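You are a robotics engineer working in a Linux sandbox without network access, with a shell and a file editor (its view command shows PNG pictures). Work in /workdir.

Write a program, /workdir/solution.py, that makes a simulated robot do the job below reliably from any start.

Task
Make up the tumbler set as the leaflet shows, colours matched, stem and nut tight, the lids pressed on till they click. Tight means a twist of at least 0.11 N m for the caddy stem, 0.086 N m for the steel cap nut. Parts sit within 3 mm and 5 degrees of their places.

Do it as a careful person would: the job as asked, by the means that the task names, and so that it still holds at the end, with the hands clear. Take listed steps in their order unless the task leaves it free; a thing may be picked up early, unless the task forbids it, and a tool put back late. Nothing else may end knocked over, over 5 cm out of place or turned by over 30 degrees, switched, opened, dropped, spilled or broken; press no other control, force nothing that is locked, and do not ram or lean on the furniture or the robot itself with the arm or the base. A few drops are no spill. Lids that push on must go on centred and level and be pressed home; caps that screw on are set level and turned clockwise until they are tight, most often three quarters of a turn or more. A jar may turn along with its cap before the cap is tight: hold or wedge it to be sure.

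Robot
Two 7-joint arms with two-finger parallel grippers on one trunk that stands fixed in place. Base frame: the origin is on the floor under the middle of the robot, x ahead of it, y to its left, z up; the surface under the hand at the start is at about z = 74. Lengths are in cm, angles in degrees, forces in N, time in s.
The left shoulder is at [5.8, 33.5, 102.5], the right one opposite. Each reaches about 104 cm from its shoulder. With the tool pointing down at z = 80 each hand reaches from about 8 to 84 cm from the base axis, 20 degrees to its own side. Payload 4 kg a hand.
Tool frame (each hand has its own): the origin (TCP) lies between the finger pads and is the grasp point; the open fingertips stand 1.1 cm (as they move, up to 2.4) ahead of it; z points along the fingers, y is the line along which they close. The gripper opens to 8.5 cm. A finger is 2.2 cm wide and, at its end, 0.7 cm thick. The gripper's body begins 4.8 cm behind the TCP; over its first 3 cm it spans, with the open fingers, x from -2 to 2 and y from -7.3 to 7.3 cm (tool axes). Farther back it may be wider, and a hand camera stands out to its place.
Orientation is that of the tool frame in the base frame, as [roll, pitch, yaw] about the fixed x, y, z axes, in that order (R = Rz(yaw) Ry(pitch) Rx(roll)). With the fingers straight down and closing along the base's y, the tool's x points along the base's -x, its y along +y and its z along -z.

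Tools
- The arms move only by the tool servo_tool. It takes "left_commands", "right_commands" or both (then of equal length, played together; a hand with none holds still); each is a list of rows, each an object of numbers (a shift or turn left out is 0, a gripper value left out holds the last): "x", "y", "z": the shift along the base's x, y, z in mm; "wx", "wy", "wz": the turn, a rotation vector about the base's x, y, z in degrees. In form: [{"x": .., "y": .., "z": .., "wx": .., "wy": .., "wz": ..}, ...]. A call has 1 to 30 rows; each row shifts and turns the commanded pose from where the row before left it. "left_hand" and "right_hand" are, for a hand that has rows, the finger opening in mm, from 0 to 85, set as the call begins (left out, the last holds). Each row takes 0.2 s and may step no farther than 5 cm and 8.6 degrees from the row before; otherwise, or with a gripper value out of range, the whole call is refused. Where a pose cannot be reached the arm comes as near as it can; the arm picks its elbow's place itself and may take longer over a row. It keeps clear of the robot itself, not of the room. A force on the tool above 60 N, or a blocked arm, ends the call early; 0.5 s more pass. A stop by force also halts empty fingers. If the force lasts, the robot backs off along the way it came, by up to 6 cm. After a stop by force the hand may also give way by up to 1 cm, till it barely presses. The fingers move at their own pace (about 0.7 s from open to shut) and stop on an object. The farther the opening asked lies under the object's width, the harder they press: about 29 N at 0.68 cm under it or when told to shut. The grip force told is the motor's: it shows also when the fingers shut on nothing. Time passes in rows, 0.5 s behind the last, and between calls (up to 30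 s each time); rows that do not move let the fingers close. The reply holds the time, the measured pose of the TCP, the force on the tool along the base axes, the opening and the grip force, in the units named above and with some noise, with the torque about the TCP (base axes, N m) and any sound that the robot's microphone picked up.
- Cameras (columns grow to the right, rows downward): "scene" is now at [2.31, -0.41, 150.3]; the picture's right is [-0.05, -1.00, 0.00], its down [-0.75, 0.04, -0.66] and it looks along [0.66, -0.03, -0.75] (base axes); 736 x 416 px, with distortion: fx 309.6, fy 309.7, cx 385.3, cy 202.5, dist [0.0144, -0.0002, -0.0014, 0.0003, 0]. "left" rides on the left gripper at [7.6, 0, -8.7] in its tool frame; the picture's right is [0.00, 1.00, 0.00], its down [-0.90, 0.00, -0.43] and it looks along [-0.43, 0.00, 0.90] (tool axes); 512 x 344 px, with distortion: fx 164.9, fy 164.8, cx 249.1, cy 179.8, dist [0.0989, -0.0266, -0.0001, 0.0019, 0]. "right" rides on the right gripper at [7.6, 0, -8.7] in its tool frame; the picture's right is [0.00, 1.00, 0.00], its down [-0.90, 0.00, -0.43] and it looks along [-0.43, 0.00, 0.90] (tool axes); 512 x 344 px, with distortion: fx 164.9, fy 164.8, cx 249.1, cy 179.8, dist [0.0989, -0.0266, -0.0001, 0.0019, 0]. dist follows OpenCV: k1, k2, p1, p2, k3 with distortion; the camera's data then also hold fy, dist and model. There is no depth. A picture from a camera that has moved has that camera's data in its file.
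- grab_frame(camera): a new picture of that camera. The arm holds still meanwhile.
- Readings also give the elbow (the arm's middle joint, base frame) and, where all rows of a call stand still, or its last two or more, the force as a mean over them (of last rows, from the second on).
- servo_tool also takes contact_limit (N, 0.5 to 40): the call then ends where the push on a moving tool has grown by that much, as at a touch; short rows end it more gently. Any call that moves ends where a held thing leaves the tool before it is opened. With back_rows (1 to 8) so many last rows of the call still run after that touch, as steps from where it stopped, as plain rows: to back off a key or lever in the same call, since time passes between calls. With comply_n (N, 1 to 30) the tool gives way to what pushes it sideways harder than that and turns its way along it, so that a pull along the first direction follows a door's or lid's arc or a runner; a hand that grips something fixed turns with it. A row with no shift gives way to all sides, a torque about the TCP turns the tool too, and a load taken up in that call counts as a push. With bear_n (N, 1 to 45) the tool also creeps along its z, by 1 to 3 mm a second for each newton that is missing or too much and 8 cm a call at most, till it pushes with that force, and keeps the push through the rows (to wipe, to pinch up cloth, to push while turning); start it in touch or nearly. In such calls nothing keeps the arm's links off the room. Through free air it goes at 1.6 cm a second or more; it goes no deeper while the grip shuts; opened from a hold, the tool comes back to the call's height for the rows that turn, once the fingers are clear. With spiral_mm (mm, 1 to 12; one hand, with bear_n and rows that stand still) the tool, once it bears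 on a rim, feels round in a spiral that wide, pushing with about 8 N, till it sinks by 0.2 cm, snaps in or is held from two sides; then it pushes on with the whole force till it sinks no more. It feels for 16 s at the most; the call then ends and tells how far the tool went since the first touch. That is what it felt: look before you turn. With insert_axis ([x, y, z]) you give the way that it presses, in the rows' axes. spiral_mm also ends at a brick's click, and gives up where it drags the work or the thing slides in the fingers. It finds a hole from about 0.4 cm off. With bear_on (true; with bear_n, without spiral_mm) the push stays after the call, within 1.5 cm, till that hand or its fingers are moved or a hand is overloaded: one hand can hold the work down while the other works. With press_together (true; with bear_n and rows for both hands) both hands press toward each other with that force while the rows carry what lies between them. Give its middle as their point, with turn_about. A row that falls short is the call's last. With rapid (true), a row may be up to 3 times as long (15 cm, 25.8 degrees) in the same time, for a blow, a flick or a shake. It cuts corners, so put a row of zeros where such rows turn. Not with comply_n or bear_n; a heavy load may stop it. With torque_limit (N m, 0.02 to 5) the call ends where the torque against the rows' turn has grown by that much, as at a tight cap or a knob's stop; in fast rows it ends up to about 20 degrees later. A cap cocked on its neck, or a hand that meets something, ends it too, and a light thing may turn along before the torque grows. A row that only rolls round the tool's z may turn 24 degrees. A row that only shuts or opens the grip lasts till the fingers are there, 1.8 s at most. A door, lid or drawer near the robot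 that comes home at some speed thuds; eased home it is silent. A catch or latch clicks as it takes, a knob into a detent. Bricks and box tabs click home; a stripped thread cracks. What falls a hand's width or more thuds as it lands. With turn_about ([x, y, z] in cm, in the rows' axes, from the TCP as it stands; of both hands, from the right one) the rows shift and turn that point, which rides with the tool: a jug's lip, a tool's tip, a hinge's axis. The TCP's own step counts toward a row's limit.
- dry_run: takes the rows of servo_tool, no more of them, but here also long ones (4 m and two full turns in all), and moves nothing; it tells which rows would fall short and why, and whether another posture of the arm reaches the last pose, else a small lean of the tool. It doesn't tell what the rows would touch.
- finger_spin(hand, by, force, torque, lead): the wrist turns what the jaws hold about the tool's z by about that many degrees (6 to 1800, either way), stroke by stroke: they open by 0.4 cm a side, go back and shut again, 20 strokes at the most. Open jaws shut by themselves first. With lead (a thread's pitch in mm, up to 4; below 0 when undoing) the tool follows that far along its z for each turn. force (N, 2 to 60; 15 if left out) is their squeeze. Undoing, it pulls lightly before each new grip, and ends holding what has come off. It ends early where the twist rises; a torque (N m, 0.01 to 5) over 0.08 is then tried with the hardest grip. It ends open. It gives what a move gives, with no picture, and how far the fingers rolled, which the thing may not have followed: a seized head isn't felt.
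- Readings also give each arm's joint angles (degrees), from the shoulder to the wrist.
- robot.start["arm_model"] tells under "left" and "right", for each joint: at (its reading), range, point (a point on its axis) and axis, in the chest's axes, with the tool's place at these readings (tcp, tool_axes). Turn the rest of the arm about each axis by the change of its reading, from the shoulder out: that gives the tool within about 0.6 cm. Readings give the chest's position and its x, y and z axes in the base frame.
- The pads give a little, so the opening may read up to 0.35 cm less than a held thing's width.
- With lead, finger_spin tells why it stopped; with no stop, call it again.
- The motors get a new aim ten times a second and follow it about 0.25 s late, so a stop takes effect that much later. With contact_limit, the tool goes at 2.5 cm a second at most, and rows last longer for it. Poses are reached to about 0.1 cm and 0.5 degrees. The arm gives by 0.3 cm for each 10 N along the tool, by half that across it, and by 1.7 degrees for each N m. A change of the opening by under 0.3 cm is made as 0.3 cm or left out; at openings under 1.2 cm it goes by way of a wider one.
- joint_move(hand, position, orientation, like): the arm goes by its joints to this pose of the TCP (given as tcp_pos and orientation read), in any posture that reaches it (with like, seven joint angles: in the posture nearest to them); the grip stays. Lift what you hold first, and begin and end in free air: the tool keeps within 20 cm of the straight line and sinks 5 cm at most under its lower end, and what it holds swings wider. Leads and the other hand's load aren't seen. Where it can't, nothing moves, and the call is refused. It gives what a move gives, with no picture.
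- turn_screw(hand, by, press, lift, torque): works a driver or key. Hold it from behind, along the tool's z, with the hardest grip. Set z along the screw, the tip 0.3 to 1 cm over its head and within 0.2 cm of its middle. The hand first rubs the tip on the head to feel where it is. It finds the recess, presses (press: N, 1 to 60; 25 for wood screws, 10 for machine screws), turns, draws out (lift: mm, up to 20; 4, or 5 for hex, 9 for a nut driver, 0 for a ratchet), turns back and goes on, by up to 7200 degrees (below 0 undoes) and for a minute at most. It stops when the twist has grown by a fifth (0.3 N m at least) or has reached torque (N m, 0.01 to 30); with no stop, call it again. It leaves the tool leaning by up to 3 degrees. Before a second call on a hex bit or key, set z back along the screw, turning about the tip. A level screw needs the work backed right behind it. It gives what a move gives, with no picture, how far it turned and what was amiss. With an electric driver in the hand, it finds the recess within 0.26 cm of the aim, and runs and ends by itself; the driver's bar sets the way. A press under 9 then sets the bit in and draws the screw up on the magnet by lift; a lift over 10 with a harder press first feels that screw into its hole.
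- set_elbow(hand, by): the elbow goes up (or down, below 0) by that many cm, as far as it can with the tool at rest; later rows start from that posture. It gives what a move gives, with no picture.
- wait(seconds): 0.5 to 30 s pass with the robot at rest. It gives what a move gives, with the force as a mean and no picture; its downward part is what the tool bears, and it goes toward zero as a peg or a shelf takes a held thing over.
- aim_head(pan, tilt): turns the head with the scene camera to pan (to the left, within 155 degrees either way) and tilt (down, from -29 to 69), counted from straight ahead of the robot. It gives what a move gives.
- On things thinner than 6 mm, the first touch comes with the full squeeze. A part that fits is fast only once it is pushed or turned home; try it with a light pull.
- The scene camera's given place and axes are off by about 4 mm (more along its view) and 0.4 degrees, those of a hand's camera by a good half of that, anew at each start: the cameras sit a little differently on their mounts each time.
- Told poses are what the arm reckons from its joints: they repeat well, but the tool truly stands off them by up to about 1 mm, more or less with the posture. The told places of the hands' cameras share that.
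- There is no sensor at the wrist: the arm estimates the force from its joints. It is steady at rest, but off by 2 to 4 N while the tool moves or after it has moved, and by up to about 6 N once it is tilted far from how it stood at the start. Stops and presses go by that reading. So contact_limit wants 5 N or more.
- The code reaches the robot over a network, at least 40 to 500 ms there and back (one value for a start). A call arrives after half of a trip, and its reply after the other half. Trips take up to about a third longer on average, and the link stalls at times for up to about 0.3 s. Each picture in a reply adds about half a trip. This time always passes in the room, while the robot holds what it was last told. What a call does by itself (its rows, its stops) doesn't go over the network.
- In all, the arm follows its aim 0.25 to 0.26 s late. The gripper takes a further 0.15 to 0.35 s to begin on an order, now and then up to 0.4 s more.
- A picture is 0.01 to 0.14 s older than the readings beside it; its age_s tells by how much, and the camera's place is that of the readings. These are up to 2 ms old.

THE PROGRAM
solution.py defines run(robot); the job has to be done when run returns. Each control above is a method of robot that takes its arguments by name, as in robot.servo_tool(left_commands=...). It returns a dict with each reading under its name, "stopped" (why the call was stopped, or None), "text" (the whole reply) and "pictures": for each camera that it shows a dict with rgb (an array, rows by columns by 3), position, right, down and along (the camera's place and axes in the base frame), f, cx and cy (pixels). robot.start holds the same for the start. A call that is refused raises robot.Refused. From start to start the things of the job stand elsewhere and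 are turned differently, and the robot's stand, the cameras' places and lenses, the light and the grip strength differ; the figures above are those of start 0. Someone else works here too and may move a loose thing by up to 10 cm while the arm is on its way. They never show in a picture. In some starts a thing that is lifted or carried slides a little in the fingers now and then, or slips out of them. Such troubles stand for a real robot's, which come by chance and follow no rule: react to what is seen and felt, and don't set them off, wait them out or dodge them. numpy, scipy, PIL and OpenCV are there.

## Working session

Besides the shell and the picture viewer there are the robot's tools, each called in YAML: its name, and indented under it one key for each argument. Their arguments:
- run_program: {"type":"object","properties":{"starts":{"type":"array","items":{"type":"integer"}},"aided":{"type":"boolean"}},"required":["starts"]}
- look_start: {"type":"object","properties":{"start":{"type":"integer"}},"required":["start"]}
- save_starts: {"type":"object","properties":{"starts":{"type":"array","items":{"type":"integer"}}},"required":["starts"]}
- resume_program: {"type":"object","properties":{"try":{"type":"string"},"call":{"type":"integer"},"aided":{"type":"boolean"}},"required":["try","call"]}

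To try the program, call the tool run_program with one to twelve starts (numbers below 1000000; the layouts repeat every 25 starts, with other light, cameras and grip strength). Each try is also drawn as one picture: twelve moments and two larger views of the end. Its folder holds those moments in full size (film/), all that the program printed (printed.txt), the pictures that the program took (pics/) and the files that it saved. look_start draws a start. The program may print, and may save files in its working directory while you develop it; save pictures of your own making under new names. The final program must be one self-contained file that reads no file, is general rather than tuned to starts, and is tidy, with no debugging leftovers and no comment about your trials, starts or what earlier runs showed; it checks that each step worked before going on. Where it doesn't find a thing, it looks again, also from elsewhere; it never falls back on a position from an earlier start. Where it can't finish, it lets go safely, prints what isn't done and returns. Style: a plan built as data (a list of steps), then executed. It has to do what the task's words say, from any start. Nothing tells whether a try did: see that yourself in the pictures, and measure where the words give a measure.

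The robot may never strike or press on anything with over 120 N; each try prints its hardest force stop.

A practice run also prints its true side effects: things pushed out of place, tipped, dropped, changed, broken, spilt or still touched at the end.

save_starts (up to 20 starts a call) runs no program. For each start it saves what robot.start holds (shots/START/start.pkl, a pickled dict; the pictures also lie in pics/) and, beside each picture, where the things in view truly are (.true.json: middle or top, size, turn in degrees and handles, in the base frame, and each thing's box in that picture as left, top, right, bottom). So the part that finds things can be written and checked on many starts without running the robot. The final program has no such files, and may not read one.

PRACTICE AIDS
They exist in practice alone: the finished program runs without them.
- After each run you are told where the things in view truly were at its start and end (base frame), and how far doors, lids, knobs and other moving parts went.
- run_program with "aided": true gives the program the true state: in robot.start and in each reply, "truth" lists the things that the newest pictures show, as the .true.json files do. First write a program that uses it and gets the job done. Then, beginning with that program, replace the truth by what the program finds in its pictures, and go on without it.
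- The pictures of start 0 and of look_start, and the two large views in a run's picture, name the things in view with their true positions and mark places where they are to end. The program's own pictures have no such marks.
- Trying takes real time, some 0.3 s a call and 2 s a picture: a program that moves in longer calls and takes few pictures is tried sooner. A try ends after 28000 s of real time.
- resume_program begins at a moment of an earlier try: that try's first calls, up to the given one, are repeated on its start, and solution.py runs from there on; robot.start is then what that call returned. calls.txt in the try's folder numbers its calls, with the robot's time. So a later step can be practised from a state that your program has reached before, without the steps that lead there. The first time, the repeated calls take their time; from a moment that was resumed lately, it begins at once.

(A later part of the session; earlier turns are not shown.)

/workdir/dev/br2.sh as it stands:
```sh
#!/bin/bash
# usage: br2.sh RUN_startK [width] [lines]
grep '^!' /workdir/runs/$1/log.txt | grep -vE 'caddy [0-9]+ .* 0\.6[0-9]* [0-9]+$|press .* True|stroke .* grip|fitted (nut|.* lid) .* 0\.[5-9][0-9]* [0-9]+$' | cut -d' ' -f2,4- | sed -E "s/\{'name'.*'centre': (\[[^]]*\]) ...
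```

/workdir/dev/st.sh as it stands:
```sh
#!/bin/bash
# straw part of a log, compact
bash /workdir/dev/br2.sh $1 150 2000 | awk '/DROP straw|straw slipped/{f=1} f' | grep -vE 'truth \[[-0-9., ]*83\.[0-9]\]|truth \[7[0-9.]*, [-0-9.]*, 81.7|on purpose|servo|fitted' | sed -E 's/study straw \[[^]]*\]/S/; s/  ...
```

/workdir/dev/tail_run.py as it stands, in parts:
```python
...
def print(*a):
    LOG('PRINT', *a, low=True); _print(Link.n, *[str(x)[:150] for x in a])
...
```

run_program:
  starts: [8,9,12,13,15,16,20,22]
  aided: true

```text
start 8: the program ran to its end; ended at 1858 s after 1047 calls; force stops 0; side effects: tb straw1 is still touched; picture: runs/046_start8/film.png
truly, at the start (base frame, cm): tumbler caddy middle [64.1, -6.8, 75.6], turned -103.0 degrees; teal silicone boot middle [60.8, 33.7, 75.9], turned -54.0 degrees; teal tumbler middle [68.4, 20.5, 79.3], turned -90.0 degrees; steel straw middle [75.1, -23.0, 81.7], turned -90.0 degrees; orange silicone boot middle [55.8, 24.5, 75.9], turned -157.0 degrees; orange tumbler middle [82.2, 20.6, 78.7], turned 140.0 degrees; steel straw middle [75.1, -28.2, 81.7], turned -90.0 degrees; green silicone boot middle [60.9, 17.5, 75.9], turned -90.0 degrees; green tumbler middle [68.8, 33.3, 79.3], turned -94.0 degrees; steel straw middle [75.1, -33.4, 81.7], turned -90.0 degrees; purple silicone boot middle [53.4, 17.5, 75.9], turned -90.0 degrees; purple tumbler middle [76.1, 31.5, 79.3], turned -90.0 degrees; steel straw middle [75.1, -38.6, 81.7], turned -90.0 degrees; round caddy grip middle [61.1, -33.4, 75.5], turned 11.0 degrees; teal tumbler lid middle [68.2, -33.5, 75.4], turned -17.0 degrees; orange tumbler lid middle [71.0, -24.7, 75.4], turned 89.0 degrees
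truly, at the end (base frame, cm): tumbler caddy middle [58.0, -6.9, 75.6], turned -103.0 degrees; teal silicone boot middle [54.6, -1.5, 76.5], turned -104.0 degrees; teal tumbler middle [54.6, -1.5, 80.3], turned -116.0 degrees; steel straw middle [63.2, 1.1, 97.2], turned 158.0 degrees; orange silicone boot middle [52.6, -10.1, 76.5], turned -159.0 degrees; orange tumbler middle [53.2, -11.6, 81.6], turned 151.0 degrees; steel straw middle [75.1, -28.2, 81.7], turned -90.0 degrees; green silicone boot middle [61.3, -12.1, 76.5], turned -102.0 degrees; green tumbler middle [61.4, -12.2, 80.3], turned -33.0 degrees; steel straw middle [75.1, -33.4, 81.7], turned -90.0 degrees; purple silicone boot middle [63.1, -1.1, 78.8], turned 3.0 degrees; purple tumbler middle [64.1, 2.7, 77.6], turned 157.0 degrees; steel straw middle [75.1, -38.6, 81.7], turned -90.0 degrees; round caddy grip middle [57.9, -6.8, 92.0], turned 27.0 degrees; teal tumbler lid middle [54.6, -1.5, 85.3], turned -8.0 degrees; orange tumbler lid middle [71.0, -24.7, 75.4], turned 89.0 degrees
263 set the cap nut on: the nut slipped out (on purpose)
675 put the near right tumbler in: the orange tumbler slipped out (on purpose)
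700 put the near right tumbler in: the fingers met something on their way to the orange tumbler
724 put the near right tumbler in: the fingers met something on their way to the orange tumbler
750 put the near right tumbler in: the fingers met something on their way to the orange tumbler
775 put the near right tumbler in: the fingers met something on their way to the orange tumbler
775 GAVE UP put the near right tumbler in
786 put the near left tumbler in: the teal tumbler slipped out of the fingers
943 put the far left straw in: the straw slipped out (on purpose)
1021 put the far left straw in: the caddy is not where it was
1029 put the far left straw in: the caddy is not where it was
1038 put the far left straw in: the caddy is not where it was
1047 put the far left straw in: the caddy is not where it was
1047 GAVE UP put the far left straw in

start 9: the program ran to its end; ended at 2721 s after 1387 calls; force stops 0; side effects: tb straw1 is still touched; picture: runs/046_start9/film.png
truly, at the start (base frame, cm): tumbler caddy middle [67.0, -1.5, 75.6], turned -88.0 degrees; teal silicone boot middle [60.4, 29.7, 75.9], turned -115.0 degrees; teal tumbler middle [70.4, 25.6, 79.3], turned 83.0 degrees; steel straw middle [74.1, -17.7, 81.7], turned -90.0 degrees; orange silicone boot middle [53.8, 39.6, 75.9], turned -144.0 degrees; orange tumbler middle [76.1, 25.5, 79.3], turned -90.0 degrees; steel straw middle [74.1, -22.9, 81.7], turned -90.0 degrees; green silicone boot middle [60.9, 22.5, 75.9], turned -90.0 degrees; green tumbler middle [66.0, 39.0, 79.3], turned 51.0 degrees; steel straw middle [74.1, -28.1, 81.7], turned -90.0 degrees; purple silicone boot middle [53.6, 18.9, 75.9], turned 41.0 degrees; purple tumbler middle [76.1,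 36.5, 79.3], turned -90.0 degrees; steel straw middle [74.0, -33.3, 81.7], turned -90.0 degrees; round caddy grip middle [70.4, -46.0, 74.9], turned 16.0 degrees; teal tumbler lid middle [53.5, -44.9, 75.0], turned 145.0 degrees; orange tumbler lid middle [66.2, -17.8, 75.4], turned 92.0 degrees
truly, at the end (base frame, cm): tumbler caddy middle [57.8, -1.4, 75.6], turned -90.0 degrees; teal silicone boot middle [53.5, 3.0, 76.5], turned -149.0 degrees; teal tumbler middle [53.5, 3.0, 80.3], turned 41.0 degrees; steel straw middle [62.3, -5.5, 94.6], turned 54.0 degrees; orange silicone boot middle [53.5, -5.8, 76.5], turned 145.0 degrees; orange tumbler middle [53.6, -5.7, 80.3], turned -15.0 degrees; steel straw middle [56.2, -30.0, 75.1], turned 111.0 degrees; green silicone boot middle [62.3, -5.8, 76.5], turned -69.0 degrees; green tumbler middle [62.4, -5.7, 80.3], turned 25.0 degrees; steel straw middle [74.0, -28.1, 81.7], turned -90.0 degrees; purple silicone boot middle [62.3, 3.0, 76.5], turned 40.0 degrees; purple tumbler middle [62.4, 3.0, 80.3], turned -139.0 degrees; steel straw middle [74.0, -33.3, 81.7], turned -90.0 degrees; round caddy grip middle [57.9, -1.4, 92.0], turned 59.0 degrees; teal tumbler lid middle [53.5, 3.0, 85.3], turned 175.0 degrees; orange tumbler lid middle [53.6, -5.7, 85.3], turned 116.0 degrees
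251 set the cap nut on: the nut slipped out (on purpose)
677 put the near right tumbler in: the orange tumbler slipped out (on purpose)
886 press the near left lid till it clicks: the teal lid does not click
910 put the far left straw in: the straw slipped out (on purpose)
1000 put the far left straw in: the caddy is not where it was
1056 put the far left straw in: the straw does not go in
1155 put the far left straw in: the straw does not go in
1251 put the far left straw in: the straw does not go in
1251 GAVE UP put the far left straw in
1272 put the far right straw in: the straw slipped out (on purpose)
1358 put the far right straw in: the caddy is not where it was
1367 put the far right straw in: the caddy is not where it was
1377 put the far right straw in: the caddy is not where it was
1387 put the far right straw in: the caddy is not where it was
1387 GAVE UP put the far right straw in

start 12: the program ran to its end; ended at 3618 s after 1793 calls; force stops 0; side effects: none; picture: runs/046_start12/film.png
truly, at the start (base frame, cm): tumbler caddy middle [65.8, -0.6, 75.6], turned -87.0 degrees; teal silicone boot middle [60.9, 33.5, 75.9], turned -90.0 degrees; teal tumbler middle [68.4, 25.5, 79.3], turned -90.0 degrees; steel straw middle [75.1, -18.0, 81.7], turned -90.0 degrees; orange silicone boot middle [53.4, 33.5, 75.9], turned -90.0 degrees; orange tumbler middle [76.1, 25.5, 79.3], turned -90.0 degrees; steel straw middle [75.1, -23.2, 81.7], turned -90.0 degrees; green silicone boot middle [60.9, 22.5, 75.9], turned -90.0 degrees; green tumbler middle [68.5, 35.0, 79.3], turned -179.0 degrees; steel straw middle [75.1, -28.4, 81.7], turned -90.0 degrees; purple silicone boot middle [53.4, 22.5, 75.9], turned -90.0 degrees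; purple tumbler middle [76.1, 36.5, 79.3], turned -90.0 degrees; steel straw middle [75.1, -33.6, 81.7], turned -90.0 degrees; round caddy grip middle [69.3, -46.0, 74.9], turned -90.0 degrees; teal tumbler lid middle [57.0, -28.7, 75.4], turned -104.0 degrees; orange tumbler lid middle [63.3, -17.8, 75.4], turned -75.0 degrees
truly, at the end (base frame, cm): tumbler caddy middle [58.1, -0.7, 75.6], turned -88.0 degrees; teal silicone boot middle [53.5, 3.5, 76.5], turned -129.0 degrees; teal tumbler middle [53.5, 3.6, 80.3], turned -127.0 degrees; steel straw middle [62.4, 4.0, 83.2], turned 130.0 degrees; orange silicone boot middle [53.9, -5.3, 76.5], turned -105.0 degrees; orange tumbler middle [53.9, -5.2, 80.3], turned 88.0 degrees; steel straw middle [82.3, -3.0, 74.5], turned 169.0 degrees; green silicone boot middle [62.7, -5.0, 76.5], turned -70.0 degrees; green tumbler middle [62.8, -5.0, 80.3], turned 179.0 degrees; steel straw middle [57.6, -3.6, 83.1], turned -25.0 degrees; purple silicone boot middle [62.4, 3.9, 76.5], turned -76.0 degrees; purple tumbler middle [62.4, 3.9, 80.3], turned 93.0 degrees; steel straw middle [53.4, 3.5, 83.2], turned -66.0 degrees; round caddy grip middle [58.1, -0.8, 92.0], turned -52.0 degrees; teal tumbler lid middle [53.5, 3.6, 85.3], turned -94.0 degrees; orange tumbler lid middle [53.9, -5.2, 85.3], turned -88.0 degrees
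250 set the cap nut on: the nut slipped out (on purpose)
666 put the near right tumbler in: the orange tumbler slipped out (on purpose)
894 put the far left straw in: the straw slipped out (on purpose)
1057 put the far right straw in: the straw slipped out (on purpose)
1132 put the far right straw in: the straw is not to be found
1212 put the far right straw in: the straw is not to be found
1291 put the far right straw in: the straw is not to be found
1378 put the far right straw in: the straw is not to be found
1378 GAVE UP put the far right straw in
1393 put the near right straw in: the straw slipped out (on purpose)
1472 put the near right straw in: the straw is not to be found
1530 put the near right straw in: the straw is not to be found
1599 put the near right straw in: the straw is not to be found
1677 put the near right straw in: the straw is not to be found
1677 GAVE UP put the near right straw in
1692 put the near left straw in: the straw slipped out (on purpose)
1793 END

start 13: the program ran to its end; ended at 3373 s after 1661 calls; force stops 0; side effects: none; picture: runs/046_start13/film.png
truly, at the start (base frame, cm): tumbler caddy middle [67.6, 0.0, 75.6], turned -90.0 degrees; teal silicone boot middle [60.9, 33.5, 75.9], turned -90.0 degrees; teal tumbler middle [68.4, 25.5, 79.3], turned -90.0 degrees; steel straw middle [76.2, -16.8, 81.7], turned -96.0 degrees; orange silicone boot middle [52.4, 32.2, 75.9], turned -85.0 degrees; orange tumbler middle [76.1, 25.5, 79.3], turned -90.0 degrees; steel straw middle [75.7, -22.0, 81.7], turned -96.0 degrees; green silicone boot middle [60.9, 22.5, 75.9], turned -90.0 degrees; green tumbler middle [68.4, 36.5, 79.3], turned -90.0 degrees; steel straw middle [75.2, -27.2, 81.7], turned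 -96.0 degrees; purple silicone boot middle [53.4, 22.5, 75.9], turned -90.0 degrees; purple tumbler middle [74.9, 38.2, 79.3], turned -52.0 degrees; steel straw middle [74.7, -32.3, 81.7], turned -96.0 degrees; round caddy grip middle [60.6, -30.8, 75.5], turned -43.0 degrees; teal tumbler lid middle [69.3, -23.7, 75.4], turned 143.0 degrees; orange tumbler lid middle [68.8, -15.2, 75.4], turned 135.0 degrees
truly, at the end (base frame, cm): tumbler caddy middle [57.7, 0.2, 75.6], turned -90.0 degrees; teal silicone boot middle [53.4, 4.6, 76.5], turned -122.0 degrees; teal tumbler middle [53.4, 4.7, 80.3], turned -127.0 degrees; steel straw middle [62.3, 4.5, 83.2], turned 87.0 degrees; orange silicone boot middle [53.3, -4.2, 76.5], turned -52.0 degrees; orange tumbler middle [53.3, -4.2, 80.3], turned -101.0 degrees; steel straw middle [62.3, -4.3, 83.2], turned -174.0 degrees; green silicone boot middle [62.2, -4.2, 76.5], turned -83.0 degrees; green tumbler middle [62.3, -4.2, 80.3], turned -131.0 degrees; steel straw middle [53.2, -4.2, 83.2], turned -71.0 degrees; purple silicone boot middle [62.2, 4.5, 76.5], turned -74.0 degrees; purple tumbler middle [62.3, 4.5, 80.3], turned 43.0 degrees; steel straw middle [55.4, -1.5, 76.6], turned -135.0 degrees; round caddy grip middle [57.7, 0.1, 92.0], turned -30.0 degrees; teal tumbler lid middle [53.4, 4.7, 85.3], turned 168.0 degrees; orange tumbler lid middle [53.3, -4.2, 85.3], turned 158.0 degrees
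257 set the cap nut on: the nut slipped out (on purpose)
607 put the far left tumbler in: the purple tumbler slipped out (on purpose)
699 put the far right tumbler in: the green tumbler slipped out of the fingers
940 put the far left straw in: the straw slipped out (on purpose)
1054 put the far right straw in: the straw slipped out (on purpose)
1190 put the near right straw in: the straw slipped out (on purpose)
1322 put the near left straw in: the straw slipped out (on purpose)
1379 put the near left straw in: neither hand can take the straw
1509 put the near left straw in: the straw is not to be found
1564 put the near left straw in: neither hand can take the straw
1657 put the near left straw in: neither hand can take the straw
1657 GAVE UP put the near left straw in
1661 END

start 15: the program ran to its end; ended at 3485 s after 1658 calls; force stops 0; side effects: none; picture: runs/046_start15/film.png
truly, at the start (base frame, cm): tumbler caddy middle [64.7, 2.2, 75.6], turned -88.0 degrees; teal silicone boot middle [60.9, 38.5, 75.9], turned -90.0 degrees; teal tumbler middle [69.9, 30.1, 79.3], turned -102.0 degrees; steel straw middle [75.1, -13.0, 81.7], turned -90.0 degrees; orange silicone boot middle [52.4, 34.6, 75.9], turned 177.0 degrees; orange tumbler middle [76.1, 30.5, 79.3], turned -90.0 degrees; steel straw middle [75.1, -18.2, 81.7], turned -90.0 degrees; green silicone boot middle [60.9, 27.5, 75.9], turned -90.0 degrees; green tumbler middle [68.7, 36.8, 79.3], turned -122.0 degrees; steel straw middle [75.1, -23.4, 81.7], turned -90.0 degrees; purple silicone boot middle [53.4, 27.5, 75.9], turned -90.0 degrees; purple tumbler middle [76.3, 44.9, 79.3], turned 125.0 degrees; steel straw middle [75.1, -28.6, 81.7], turned -90.0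 degrees; round caddy grip middle [68.9, -27.6, 75.5], turned -63.0 degrees; teal tumbler lid middle [51.8, -40.3, 75.0], turned 142.0 degrees; orange tumbler lid middle [68.1, -13.1, 75.4], turned -48.0 degrees
truly, at the end (base frame, cm): tumbler caddy middle [57.9, 2.2, 75.6], turned -88.0 degrees; teal silicone boot middle [53.4, 6.6, 76.5], turned -128.0 degrees; teal tumbler middle [53.4, 6.6, 80.3], turned -141.0 degrees; steel straw middle [83.8, 0.7, 74.5], turned 179.0 degrees; orange silicone boot middle [53.6, -2.3, 76.5], turned -143.0 degrees; orange tumbler middle [53.6, -2.3, 80.3], turned -60.0 degrees; steel straw middle [62.6, -2.1, 83.2], turned -36.0 degrees; green silicone boot middle [62.5, -2.1, 76.5], turned -27.0 degrees; green tumbler middle [62.6, -2.0, 80.3], turned -26.0 degrees; steel straw middle [53.6, -2.3, 83.2], turned -91.0 degrees; purple silicone boot middle [62.2, 6.7, 76.5], turned 4.0 degrees; purple tumbler middle [62.3, 6.7, 80.3], turned 58.0 degrees; steel straw middle [53.4, 6.7, 83.2], turned -26.0 degrees; round caddy grip middle [57.9, 2.2, 92.0], turned -43.0 degrees; teal tumbler lid middle [53.4, 6.6, 85.3], turned 154.0 degrees; orange tumbler lid middle [53.6, -2.3, 85.3], turned -33.0 degrees
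253 set the cap nut on: the nut slipped out (on purpose)
650 put the far right tumbler in: the green tumbler slipped out (on purpose)
941 put the far left straw in: the straw slipped out (on purpose)
1017 put the far left straw in: the straw is not to be found
1105 put the far left straw in: the straw is not to be found
1187 put the far left straw in: the straw is not to be found
1272 put the far left straw in: the straw is not to be found
1272 GAVE UP put the far left straw in
1285 put the far right straw in: the straw slipped out (on purpose)
1426 put the near right straw in: the straw slipped out (on purpose)
1553 put the near left straw in: the straw slipped out (on purpose)
1658 END

start 16: the program ran to its end; ended at 2236 s after 1169 calls; force stops 0; side effects: tb cup green on the floor; picture: runs/046_start16/film.png
truly, at the start (base frame, cm): tumbler caddy middle [67.6, -5.0, 75.6], turned -90.0 degrees; teal silicone boot middle [61.6, 35.0, 75.9], turned -86.0 degrees; teal tumbler middle [68.4, 20.5, 79.3], turned -90.0 degrees; steel straw middle [76.5, -22.4, 81.7], turned -93.0 degrees; orange silicone boot middle [53.5, 34.7, 75.9], turned 78.0 degrees; orange tumbler middle [76.1, 20.5, 79.3], turned -90.0 degrees; steel straw middle [76.2, -27.6, 81.7], turned -93.0 degrees; green silicone boot middle [60.9, 17.5, 75.9], turned -90.0 degrees; green tumbler middle [54.4, 26.4, 79.3], turned -57.0 degrees; steel straw middle [75.9, -32.8, 81.7], turned -93.0 degrees; purple silicone boot middle [53.3, 13.1, 75.9], turned 49.0 degrees; purple tumbler middle [74.4, 30.1, 79.3], turned -104.0 degrees; steel straw middle [75.6, -38.0, 81.7], turned -93.0 degrees; round caddy grip middle [70.1, -50.8, 74.9], turned -180.0 degrees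; teal tumbler lid middle [60.5, -35.9, 75.4], turned 174.0 degrees; orange tumbler lid middle [64.5, -22.8, 75.4], turned -162.0 degrees
truly, at the end (base frame, cm): tumbler caddy middle [57.9, -5.0, 75.6], turned -90.0 degrees; teal silicone boot middle [53.5, -0.5, 76.5], turned 150.0 degrees; teal tumbler middle [53.5, -0.5, 80.3], turned -121.0 degrees; steel straw middle [62.2, -0.5, 83.2], turned -45.0 degrees; orange silicone boot middle [53.5, -9.3, 76.5], turned 110.0 degrees; orange tumbler middle [53.5, -9.3, 80.3], turned -102.0 degrees; steel straw middle [61.8, -19.8, 75.3], turned -132.0 degrees; green silicone boot middle [62.4, -9.4, 76.5], turned -79.0 degrees; green tumbler middle [31.7, 18.0, 2.1], turned -89.0 degrees; steel straw middle [68.6, -25.0, 75.1], turned -134.0 degrees; purple silicone boot middle [62.2, -0.5, 76.5], turned 52.0 degrees; purple tumbler middle [62.2, -0.5, 80.3], turned -139.0 degrees; steel straw middle [75.3, -37.1, 81.7], turned -93.0 degrees; round caddy grip middle [57.8, -4.9, 92.0], turned -132.0 degrees; teal tumbler lid middle [53.5, -0.5, 85.3], turned -165.0 degrees; orange tumbler lid middle [53.5, -9.3, 85.3], turned -86.0 degrees
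248 set the cap nut on: the nut slipped out (on purpose)
652 put the far right tumbler in: the green tumbler slipped out (on purpose)
665 put the far right tumbler in: the green tumbler is not to be found
677 put the far right tumbler in: the green tumbler is not to be found
689 put the far right tumbler in: the green tumbler is not to be found
701 put the far right tumbler in: the green tumbler is not to be found
701 GAVE UP put the far right tumbler in
854 put the far left straw in: the straw slipped out (on purpose)
927 put the near right straw in: the straw slipped out (on purpose)
963 put the near right straw in: the jaws missed the straw
1003 put the near right straw in: the jaws missed the straw
1042 put the near right straw in: the jaws missed the straw
1083 put the near right straw in: the jaws missed the straw
1083 GAVE UP put the near right straw in
1096 put the near left straw in: the straw slipped out (on purpose)
1133 put the near left straw in: the left hand does not get to its place
1144 put the near left straw in: the left hand does not get to its place
1155 put the near left straw in: the left hand does not get to its place
1166 put the near left straw in: the left hand does not get to its place
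1166 GAVE UP put the near left straw in
1167 take the hands away: the left hand did not get through: out of reach
1169 END

start 20: the program ran to its end; ended at 3805 s after 1634 calls; force stops 0; side effects: none; picture: runs/046_start20/film.png
truly, at the start (base frame, cm): tumbler caddy middle [67.1, -6.6, 75.6], turned -90.0 degrees; teal silicone boot middle [60.9, 28.5, 75.9], turned -90.0 degrees; teal tumbler middle [68.4, 20.5, 79.3], turned -90.0 degrees; steel straw middle [73.9, -21.9, 81.7], turned -94.0 degrees; orange silicone boot middle [53.4, 28.5, 75.9], turned -90.0 degrees; orange tumbler middle [76.1, 20.5, 79.3], turned -90.0 degrees; steel straw middle [73.5, -27.1, 81.7], turned -94.0 degrees; green silicone boot middle [61.6, 19.9, 75.9], turned -66.0 degrees; green tumbler middle [69.8, 29.5, 79.3], turned -144.0 degrees; steel straw middle [73.2, -32.3, 81.7], turned -94.0 degrees; purple silicone boot middle [53.4, 17.5, 75.9], turned -90.0 degrees; purple tumbler middle [77.3, 34.6, 79.3], turned 60.0 degrees; steel straw middle [72.9, -37.5, 81.7], turned -94.0 degrees; round caddy grip middle [57.0, -37.1, 75.5], turned 14.0 degrees; teal tumbler lid middle [51.2, -27.1, 75.4], turned 174.0 degrees; orange tumbler lid middle [61.2, -21.0, 75.4], turned 43.0 degrees
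truly, at the end (base frame, cm): tumbler caddy middle [58.1, -6.5, 75.6], turned -91.0 degrees; teal silicone boot middle [53.7, -2.0, 76.5], turned -118.0 degrees; teal tumbler middle [53.7, -2.0, 80.3], turned -118.0 degrees; steel straw middle [60.9, -5.1, 76.6], turned -92.0 degrees; orange silicone boot middle [53.7, -10.8, 76.5], turned -82.0 degrees; orange tumbler middle [53.7, -10.8, 80.3], turned -121.0 degrees; steel straw middle [62.5, -10.9, 83.2], turned -30.0 degrees; green silicone boot middle [62.4, -10.9, 76.5], turned 41.0 degrees; green tumbler middle [62.5, -10.9, 80.3], turned 167.0 degrees; steel straw middle [53.7, -10.8, 83.2], turned -63.0 degrees; purple tumbler middle [62.6, -2.0, 80.3], turned 48.0 degrees; steel straw middle [53.6, -2.0, 83.2], turned -16.0 degrees; round caddy grip middle [58.1, -6.4, 92.0], turned -5.0 degrees; teal tumbler lid middle [53.7, -2.0, 85.3], turned 172.0 degrees; orange tumbler lid middle [53.7, -10.8, 85.3], turned 38.0 degrees; green tumbler lid middle [62.5, -10.9, 85.3], turned -130.0 degrees
260 set the cap nut on: the nut slipped out (on purpose)
610 put the far left tumbler in: the purple tumbler slipped out (on purpose)
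901 put the far left straw in: the straw slipped out (on purpose)
994 put the far left straw in: the straw is not to be found
1104 put the far left straw in: the straw is not to be found
1216 put the far left straw in: the straw is not to be found
1348 put the far left straw in: neither hand can take the straw
1348 GAVE UP put the far left straw in
1363 put the far right straw in: the straw slipped out (on purpose)
1478 put the near right straw in: the straw slipped out (on purpose)
1520 put the near left straw in: the straw slipped out (on purpose)
1634 END

start 22: the program ran to its end; ended at 3343 s after 1627 calls; force stops 0; side effects: none; picture: runs/046_start22/film.png
truly, at the start (base frame, cm): tumbler caddy middle [67.6, -10.0, 75.6], turned -90.0 degrees; teal silicone boot middle [60.9, 23.5, 75.9], turned -90.0 degrees; teal tumbler middle [68.4, 15.5, 79.3], turned -90.0 degrees; steel straw middle [74.3, -25.1, 81.7], turned -87.0 degrees; orange silicone boot middle [53.4, 23.5, 75.9], turned -90.0 degrees; orange tumbler middle [76.1, 15.5, 79.3], turned -90.0 degrees; steel straw middle [74.6, -30.3, 81.7], turned -87.0 degrees; green silicone boot middle [61.9, 15.8, 75.9], turned 159.0 degrees; green tumbler middle [68.3, 28.8, 79.3], turned 21.0 degrees; steel straw middle [74.8, -35.5, 81.7], turned -87.0 degrees; purple silicone boot middle [53.4, 12.5, 75.9], turned -90.0 degrees; purple tumbler middle [77.2, 29.4, 79.3], turned -172.0 degrees; steel straw middle [75.0, -40.7, 81.7], turned -87.0 degrees; round caddy grip middle [66.0, -45.1, 75.5], turned -7.0 degrees; teal tumbler lid middle [65.4, -37.1, 75.4], turned -155.0 degrees; orange tumbler lid middle [69.6, -24.2, 75.4], turned -156.0 degrees
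truly, at the end (base frame, cm): tumbler caddy middle [57.9, -12.6, 75.6], turned -91.0 degrees; teal silicone boot middle [53.5, -8.0, 76.5], turned -117.0 degrees; teal tumbler middle [53.5, -8.0, 80.3], turned -117.0 degrees; steel straw middle [62.5, -8.1, 83.2], turned -66.0 degrees; orange silicone boot middle [53.4, -16.9, 76.5], turned -81.0 degrees; orange tumbler middle [53.4, -16.8, 80.3], turned -121.0 degrees; steel straw middle [62.2, -17.2, 83.2], turned 77.0 degrees; green silicone boot middle [62.2, -17.1, 76.5], turned -129.0 degrees; green tumbler middle [62.2, -17.1, 80.3], turned -27.0 degrees; steel straw middle [53.4, -16.8, 83.2], turned -80.0 degrees; purple silicone boot middle [62.4, -8.2, 76.5], turned -154.0 degrees; purple tumbler middle [62.4, -8.2, 80.3], turned -48.0 degrees; steel straw middle [54.8, -13.0, 83.1], turned -51.0 degrees; round caddy grip middle [57.9, -12.6, 92.0], turned 21.0 degrees; teal tumbler lid middle [53.5, -8.0, 85.3], turned -118.0 degrees; orange tumbler lid middle [53.4, -16.8, 85.3], turned -139.0 degrees
47 find the kit and draw the caddy near: the caddy's rings are not where they were seen
299 set the cap nut on: the nut slipped out (on purpose)
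666 put the far left tumbler in: the purple tumbler slipped out (on purpose)
960 put the far left straw in: the straw slipped out (on purpose)
1053 put the far left straw in: the straw does not go in
1127 put the far right straw in: the straw slipped out (on purpose)
1194 put the near right straw in: the straw slipped out (on purpose)
1325 put the near left straw in: the straw slipped out (on purpose)
1400 put the near left straw in: the straw is not to be found
1475 put the near left straw in: the straw is not to be found
1549 put the near left straw in: the straw is not to be found
1623 put the near left straw in: the straw is not to be found
1623 GAVE UP put the near left straw in
1627 END
```

```bash
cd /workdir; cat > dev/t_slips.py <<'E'
import glob,re,collections
L=collections.Counter(); S=collections.Counter(); ev=[]
for f in sorted(glob.glob('/workdir/runs/0[3-9]*_start*/log.txt')):
    k=0; last=None
    for l in open(f):
        m=re.match(r'[! ] (\d+) (\d+) grip (\w+ )?(\w+) (left|right) ',l)
        if m: L[m[4]]+=1; k+=1; last=(int(m[1]),int(m[2]))
        m=re.match(r'! (\d+) (\d+) PRINT .*the (\w+ )?(\w+) slipped out of',l)
        if m and last: S[m[4]]+=1; ev.append((f.split('/')[3],m[4],k,int(m[1])-last[0],int(m[2])-last[1],int(m[2])))
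L['nut']//=2
for k in L: print(k,L[k],S[k])
for e in ev: print(e)
E
python dev/t_slips.py
```

```text
stem 99 4
grip 65 0
nut 95 2
boot 218 5
tumbler 251 8
lid 174 2
straw 236 5
('035_start3', 'boot', 5, 3, 6, 801)
('035_start3', 'tumbler', 11, 3, 5, 1137)
('035_start6', 'tumbler', 12, 3, 4, 1090)
('035_start8', 'tumbler', 8, 3, 6, 859)
('036_start1', 'boot', 5, 3, 10, 374)
('036_start1', 'boot', 10, 3, 6, 715)
('037_start11', 'stem', 1, 3, 8, 118)
('037_start13', 'tumbler', 8, 3, 5, 840)
('037_start3', 'tumbler', 12, 2, 3, 1171)
('037_start4', 'tumbler', 10, 3, 5, 1091)
('037_start9', 'nut', 3, 3, 13, 412)
('039_start22', 'lid', 13, 2, 3, 1414)
('039_start22', 'lid', 14, 3, 12, 1477)
('040_start22', 'stem', 3, 3, 5, 254)
('040_start22', 'stem', 5, 2, 3, 431)
('043_start11', 'straw', 24, 3, 7, 1717)
('044_start1', 'nut', 4, 2, 2, 420)
('044_start1', 'boot', 13, 3, 5, 1175)
('044_start1', 'straw', 34, 2, 2, 2836)
('044_start1', 'straw', 35, 2, 3, 2981)
('044_start3', 'stem', 1, 3, 8, 123)
('044_start6', 'boot', 11, 3, 6, 1072)
('044_start6', 'straw', 28, 3, 7, 3282)
('044_start7', 'straw', 26, 4, 8, 2665)
('046_start13', 'tumbler', 15, 3, 6, 1130)
('046_start8', 'tumbler', 15, 2, 2, 1333)
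```

```bash
cd /workdir; for s in 8 9 16; do echo == $s; bash dev/st.sh 046_start$s | head -42; done
```

```text
== 8
942 DROP [65.7 -3.5 95.48] 8/12
969 S [65.8 0.95 75.95] [-0.25 0.95 -0.18] 0.9 615 6
     T [65.9, 1.0, 76.2] 104
978 grip left [64.1 7.61 76.9 -75.2 -40.44 -0.03] 1.17 30.8
   lower 9.99 9.93 9.94 9.9 9.9 9.81 1.39
1021 load 0.2 99 [-0.1 -0.0 -0.01] 0.68
1021 caddy 13 [0.0 0.12 -0. ] -12.4 0.54 261
1021 caddy 13 [0.0 0.12 -0. ] -12.5 0.53 261
1021  the caddy is not where it was
1029 load 0.1 99 [-0.02 -0.02 0.01] 0.5
1029 caddy 13 [-0. 0.2 0. ] -12.7 0.57 261
1029  the caddy is not where it was
1038 load 0.3 100 [0.02 0.02 -0.12] 0.5
1038 caddy 13 [-0.0 0.09 0. ] -12.4 0.53 261
1038 caddy 13 [-0.7 -0.4 -0. ] -4.4 0.42 235
1038  the caddy is not where it was
1047 load 0.4 100 [0.0 0.02 -0.11] 0.26
1047 caddy 13 [-0.0 0.23 0. ] -12.7 0.57 274
1047  the caddy is not where it was
1047 PRINT GAVE UP put the far left in
== 9
909 DROP [62.3 2.9 94.71] 12/13
934 S [69.7 1.0 75.68] [0.74 0.66 -0.13] 0.86 657 6
     T [69.8, 1.2, 75.7] 100
944 grip left [73.6 4.96 77.15 42.8 7.71 -9.96] 1.15 27.0
952 put down [56. 20.6 74.6 ] 89 [51.97 24.03 77.55 140. -0.78 0. ]
982 S [56.0 20.71 75.12] [-0.78 0.62 0.02] 0.82 767 6
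     T [56.0, 20.6, 75.1] 89
993 grip left [51.0 24.94 77.44 -39.23 -28.81 -0.02] 1.15 27.0
994 load 0.3 99 [0.21 -0.06 -0.04] 88.04
1000 load 0.7 103 [0.31 -0.25 0.03] 1.58
1000 caddy 15 [-0.0 -0.33 0. ] 0.6 0.58 454
1000 caddy 15 [-0.0 -0.39 0. ] 0.6 0.58 460
1000  the caddy is not where it was
   lower 10.15 10.15 10.16 10.09 10.06 10.11 10.12 10.06
1052 put down [56. -21.7 74.6 ] -89 [50.78 -17.8 77.44 -40. -29.52 0. ]
1056  the does not go in
1089 S [55.4 -22.23 75.12] [-0.75 0.66 0.02] 1.0 791 6
     T [55.6, -22.2, 75.1] 89
1101 grip left [50.7 -17.8 77.43 -42.68 -28.92 -0.02] 1.15 26.0
1102 load 0.3 101 [-0.05 0.02 -0.08] 88.78
1108 load 0.3 101 [0.0 -0.03 -0.08] 0.52
   lower 10.15 10.08
1118 load 0.3 100 [0.04 -0.06 -0.02] 0.88
   lower 10.08 10.07 10.07 10.06 10.04 10.01
1151 put down [56. -21.8 74.6 ] -89 [50.63 -17.75 77.54 -40. -29.89 0. ]
1155  the does not go in
1187 S [55.4 -22.41 75.12] [-0.75 0.66 0.02] 1.01 790 6
     T [55.6, -22.3, 75.1] 89
1200 grip left [50.6 -18.03 77.43 -42.52 -28.91 -0.02] 1.15 26.5
1201 load 0.3 99 [-0.02 0.05 -0.1 ] 88.75
   lower 10.08
1211 load 0.4 103 [0.04 -0.04 -0.04] 0.53
   lower 10.07
1215 load 0.3 105 [0.08 -0.15 -0.02] 0.87
   lower 10.07
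1220 load 0.4 105 [0.03 -0.15 -0.03] 0.99
   lower 10.07
1224 load 0.4 105 [0.01 -0.15 -0.02] 0.53
   lower 10.06 10.05
1232 load 0.6 104 [0.01 -0.25 0. ] 0.84
   lower 10.06 10.06
1247 put down [56. -21.8 74.6 ] -89 [50.75 -17.81 77.51 -40. -29.83 0. ]
== 16
853 DROP [67.1 -8.51 93.49] 6/13
884 S [70.0 -0.51 74.52] [-0.02 1. 0.02] 0.99 675 6
     T [69.9, -0.4, 74.5] 89
897 grip left [69.9 6.09 76.87 -89.22 -28.55 -0. ] 1.15 26.5
926 DROP [71.2 -23.07 88.19] 1/14
954 S [63.6 -19.14 75.6 ] [-0.72 0.69 -0.01] 0.8 769 6
     T [63.6, -19.1, 75.5] 90
963 grip right [67.5 -22.88 77.85 136.19 0.54 -0. ] 0.0 17.5
963  the jaws missed the
993 S [63.5 -19.29 75.6 ] [-0.74 0.67 -0.01] 0.76 790 6
     T [63.5, -19.3, 75.5] 90
1003 grip right [67.5 -23.02 77.83 137.51 0.33 -0. ] 0.0 17.1
1003  the jaws missed the
1032 S [62.0 -20.82 75.49] [-0.73 0.68 0.03] 0.9 790 6
     T [62.0, -20.8, 75.3] 87
1042 grip right [64.1 -22.79 77.61 136.99 -1.79 0.01] 0.0 16.9
1042  the jaws missed the
1072 S [62.0 -20.82 75.5 ] [-0.73 0.68 0.03] 0.85 793 6
1083 grip right [64.1 -22.8 77.62 136.98 -1.78 0. ] 0.0 16.7
1083  the jaws missed the
1083 PRINT GAVE UP put the near right in
1095 DROP [72.8 -29.47 87.84] 0/19
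1120 S [68.9 -25.7 75.12] [-0.72 0.69 0.02] 1.04 783 6
     T [68.9, -25.7, 75.1] 89
1133  the left hand does not get to its place
1144  the left hand does not get to its place
1155  the left hand does not get to its place
1166  the left hand does not get to its place
1166 PRINT GAVE UP put the near left in
1167 PRINT take the hands away: the left hand did not get through: out of reach
1169 PRINT END
```

```bash
cd /workdir; for s in 12 13 15 20 22; do echo == $s; bash dev/st.sh 046_start$s | awk '/ S /{split($0,a,"] "); n=split(a[3],b," "); if (b[1]<0.5) {c++; next}} {print}' | grep -v "is not to be found" | head -38; done
```

```text
== 12
893 DROP [65.5 -0.18 93.83] 7/13
923 S [71.9 9.36 74.52] [-0.74 0.68 0.02] 0.76 774 6
     T [71.8, 9.3, 74.5] 89
931 grip left [73.7 7.7 76.67 -42.65 -9. 0. ] 0.81 29.9
937 put down [58. 21.2 74.6 ] -89 [59.68 19.44 77.3 -50. -9.48 0. ]
968 S [57.8 21.05 74.87] [-0.64 0.77 0.03] 0.89 760 6
     T [57.9, 21.1, 75.1] 89
976 grip left [56.2 23.03 77.16 -49.23 1.8 0.03] 0.81 29.7
977 load 0.8 64 [0.29 0.07 -0.02] 87.1
981 put down [58. 21.2 74.6 ] -89 [56.4 23.36 77.36 -50. 0.09 0. ]
1012 S [57.7 20.96 75.12] [-0.67 0.74 0.02] 0.94 760 6
     T [57.6, 20.9, 75.1] 89
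1021 grip left [53.3 25.75 77.43 -47.75 -28.96 0. ] 1.16 29.8
1027 load 0.4 100 [0.03 0.05 -0.01] 0.39
   lower 9.9
1056 DROP [67.2 -8.39 93.48] 6/12
     T [82.3, -3.0, 74.5] 89
1378 PRINT GAVE UP put the far right in
1392 DROP [56.3 -4.94 95.49] 11/15
1666 . set_e r {'by': -5.9731736863597575} [42.0, -5.4, 93.19] F [1.2, 1.2, 0.3] w 8.53 0.0 right hand out of 
1677 PRINT GAVE UP put the near right in
1691 DROP [63.2 -18.13 92.36] 6/20
1718 S [70.7 -20.96 77.12] [0.87 -0.37 0.34] 0.94 752 6
     T [70.7, -21.0, 77.2] 71
1728 grip right [70.0 -20.7 79.16 157.39 19.25 0.09] 0.81 30.3
1734 put down [56. -22.3 74.6 ] -89 [56.18 -22.18 77.28 60. 0.05 0. ]
1765 S [56.1 -22.1 75.12] [-0.48 -0.88 0.02] 1.04 762 6
     T [56.2, -22.2, 75.1] 89
1775 grip right [52.9 -27.86 77.43 61.86 -28.94 0.01] 1.16 29.8
1782 load 0.9 97 [0.25 0.03 0.07] 1.13
1793 PRINT END
== 13
939 DROP [67.2 7.61 95.99] 33/45
965 S [64.6 11.58 74.52] [-0.94 0.33 0.02] 0.89 760 6
     T [64.5, 11.5, 74.5] 89
975 grip left [69.8 9.66 76.63 160.2 -0.88 0.01] 0.81 43.2
980 put down [56. 22.1 74.6 ] 89 [60.32 25.82 77.42 -140. -2.52 0. ]
1010 S [55.7 22.49 75.12] [-0.77 -0.64 0.02] 0.94 790 6
     T [55.7, 22.4, 75.1] 89
1021 grip left [50.7 18.2 77.46 39.46 -28.68 -0.01] 1.15 44.2
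1022 load 0.9 96 [0.23 -0.18 0.06] 87.99
1053 DROP [62.3 -4.12 94.72] 10/12
     T [68.1, 1.5, 76.0] 76
1097 S [68.1 1.56 76.08] [-0.97 -0.01 0.23] 0.74 582 6
1107 grip left [71.0 1.87 77.62 2.69 3.3 -9.74] 0.81 43.5
1113 put down [58. -19.7 74.6] -89 [60.1 -20.95 77.27 -30. -9.1 0. ]
1145 S [58.3 -18.92 75.12] [-0.85 0.52 0.02] 1.01 794 6
     T [58.4, -19.0, 75.1] 89
1156 grip right [51.9 -14.9 77.2 -31.23 -48.93 0.01] 1.15 43.9
1189 DROP [60.2 -9.62 93.25] 8/15
1218 S [57.7 -5.47 76.5 ] [-0.57 0.82 0.02] 0.77 459 6
     T [57.8, -5.6, 76.6] 89
1231 grip left [60. -10.7 78.35 -54.81 0.79 30.01] 0.81 44.0
1232 load 0.8 12 [-0.1 -0. 0.13] 89.69
1237 load 0.4 14 [-0. -0. 0.01] 89.21
1237 put down [56. -21.8 74.6 ] -89 [57.88 -16.66 77.25 70. 0.95 0. ]
1273 S [55.7 -21.58 75.12] [-0.37 -0.93 0.02] 1.01 768 6
     T [55.7, -21.6, 75.1] 89
1284 grip right [53.3 -27.65 77.43 68.2 -28.94 -0. ] 1.15 43.6
   lower 9.96 9.96
1299 load 0.8 102 [-0.26 0.02 0.01] 0.93
1321 DROP [53.3 -2.06 98.8 ] 15/21
1351 S [55.3 -1.42 76.62] [0.7 -0.71 0.05] 0.88 241 6
     T [55.4, -1.5, 76.6] 89
1379 S [55.2 -1.55 76.72] [0.71 -0.7 0.02] 0.77 338 6
1379  neither hand can take the
1411 S [55.3 -1.42 76.62] [0.71 -0.71 0.04] 0.96 244 6
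1453 S [55.3 -1.42 76.61] [0.71 -0.71 0.04] 0.93 305 6
1478 S [55.3 -1.4 76.5 ] [0.7 -0.71 0.03] 0.87 273 6
1537 S [55.3 -1.41 76.62] [0.71 -0.71 0.05] 0.96 249 6
== 15
940 DROP [71.6 -8.8 88.35] 1/13
     T [83.8, 0.7, 74.5] 89
1272 PRINT GAVE UP put the far left in
1276 sight [0.1 -0.64 0. ] 0.5 0.61
1284 DROP [62.7 -2.27 96.31] 8/11
1311 S [77.5 -2.05 74.52] [0.38 0.92 0.02] 1.0 707 6
     T [77.4, -1.9, 74.5] 89
1322 grip right [76.2 -5.5 76.82 68.07 -21.1 -0.01] 0.8 27.7
1328 put down [58. -17.7 74.6 ] 89 [61.48 -19.06 77.54 160. -21.47 0. ]
1359 S [57.9 -17.81 75.12] [-0.95 0.32 0.02] 1.14 781 6
     T [57.9, -17.9, 75.1] 89
1368 grip right [51.8 -15.7 77.44 -19.05 -28.8 -0.01] 1.16 27.9
1387 sight [0.0 -0.48 0. ] 0.3 0.32
1411 S [75.1 -24.78 81.7 ] [0. 0. 1.] 0.92 400 6
1420 grip right [74.9 -24.56 88.25 118.75 19.97 0. ] 1.16 27.6
1425 DROP [62.0 -9.44 92.45] 7/15
1453 S [59.9 -4.69 76.31] [-0.46 0.89 0.02] 0.81 549 6
     T [59.9, -4.7, 76.5] 88
1461 grip right [62.4 -9.53 78.38 -62.92 1.65 -0.01] 0.8 27.8
1462 load 0.5 14 [0.01 -0. 0.01] 88.16
1466 load 0.2 14 [-0.01 -0. 0.02] 88.78
1466 put down [58. -17.7 74.6 ] -89 [63.2 -15.9 77.22 20. 0.95 0. ]
1497 S [58.1 -17.58 75.12] [-0.94 -0.35 0.02] 1.15 765 6
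     T [58.1, -17.7, 75.1] 89
1508 grip left [52.0 -19.88 77.42 20.71 -29. 0. ] 1.12 27.9
   lower 9.91 9.93
1527 caddy 17 [0.0 0.01 -0. ] 2.3 0.7 448
1542 sight [-0.3 -0.7 -0. ] 0.7 0.58
1552 DROP [66.4 -18.93 91.73] 4/21
     T [71.6, -24.9, 75.1] 89
1588 S [71.5 -25.0 75.12] [0.82 -0.57 0.02] 0.74 698 6
1598 grip right [69.2 -23.35 77.31 144.48 0.51 -0.01] 0.8 27.7
1604 put down [56. -17.8 74.6 ] -89 [57.89 -15.6 77.37 50. 0.57 0. ]
1635 S [55.9 -17.41 75.12] [-0.66 -0.75 0.02] 1.04 761 6
     T [55.8, -17.4, 75.1] 89
1644 grip right [51.5 -22.33 77.4 48.81 -29.28 0. ] 1.16 27.9
1658 PRINT END
== 20
900 DROP [64.9 -6.61 95.42] 7/12
     T [60.9, -5.1, 76.6] 89
1104 S [60.8 -5.14 76.72] [-1. 0.03 0.02] 0.55 429 6
1348 S [60.9 -5.15 76.72] [-1. 0.03 0.02] 0.55 437 6
1348  neither hand can take the
1348 PRINT GAVE UP put the far left in
1362 DROP [66.5 -17.66 93.39] 4/10
1391 S [72.3 -12.41 74.52] [0.61 0.79 0.02] 0.94 735 6
     T [72.3, -12.3, 74.5] 89
1399 grip right [73.8 -10.32 76.54 51.76 -1.12 0.01] 0.81 38.1
1406 put down [56. 17.4 74.6 ] 89 [54.04 15.84 77.1 -140. -1.62 0. ]
1438 S [56.2 17.21 75.12] [-0.78 -0.63 0.02] 1.05 784 6
     T [56.1, 17.3, 75.1] 89
1450 grip right [51.1 13.05 77.46 39.56 -28.65 0.01] 1.15 37.6
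1477 DROP [53.6 -10.82 94.73] 12/14
1505 S [53.7 -10.78 83.26] [-0.01 -0. 1. ] 0.87 346 6
1519 DROP [63.4 -26.56 91.74] 4/19
1545 S [67.0 -33.6 75.12] [0.48 -0.88 0.02] 0.82 768 6
     T [67.2, -33.5, 75.1] 89
1555 grip right [65.8 -31.08 77.3 117.78 0.69 -0.01] 0.81 38.3
1562 put down [56. 17.4 74.6 ] -89 [56.98 14.76 77.37 -70. -0.04 0. ]
1596 S [56.1 17.5 75.12] [-0.35 0.94 0.02] 1.05 770 6
     T [56.0, 17.5, 75.1] 89
1607 grip left [53.8 23.58 77.44 -68.71 -28.85 0.01] 1.15 38.2
   lower 9.96 9.94
1634 PRINT END
== 22
959 DROP [67.9 -14.02 92.2 ] 4/11
985 S [69.6 -8.52 74.52] [0.16 0.99 0.02] 1.06 746 6
     T [69.7, -8.5, 74.5] 89
998 grip left [70.8 -1.02 76.6 -99.19 -48.91 0. ] 1.12 24.7
   lower 10.05 10.04 10.04 10.04 10.06 10.07 10.05 10.03
1049 put down [56. 13.4 74.6 ] -89 [58.37 20.6 77.22 -110. -47.74 0. ]
1053  the does not go in
1083 S [55.8 13.46 74.92] [0.33 0.94 0.04] 1.02 770 6
     T [55.9, 13.5, 75.1] 89
1093 grip left [58.2 20.13 77.29 -109.46 -38.01 -0.02] 1.12 24.8
1126 DROP [62.1 -16.92 94.72] 9/10
1152 S [65.4 -20.67 76.62] [-0.04 -0.98 -0.19] 0.79 641 6
     T [65.4, -20.7, 76.6] 102
1164 grip right [65.1 -28.32 76.9 88.22 -61.37 -0.11] 1.15 24.8
1193 DROP [60.5 -21.86 93.04] 7/14
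1220 S [54.5 -26.1 75.3] [-0.99 -0.08 0.06] 1.2 766 6
     T [54.4, -26.1, 75.4] 87
1231 grip right [54.7 -26.42 77.52 -175.57 -3.07 -10. ] 0.79 24.7
1237 put down [56. 11.4 74.6 ] 89 [56.11 11.36 77.38 140. -2. 0. ]
1269 S [55.9 11.24 75.12] [-0.78 0.63 0.02] 0.95 766 6
     T [55.8, 11.2, 75.1] 89
1280 grip right [50.8 15.2 77.45 -38.2 -28.74 0.01] 1.15 24.4
   lower 9.94 9.97
1315 sight [-0.6 -0.49 -0. ] 0.4 0.78
1324 DROP [53.5 -12.63 97.73] 15/20
1623 PRINT GAVE UP put the near left in
1627 PRINT END
```

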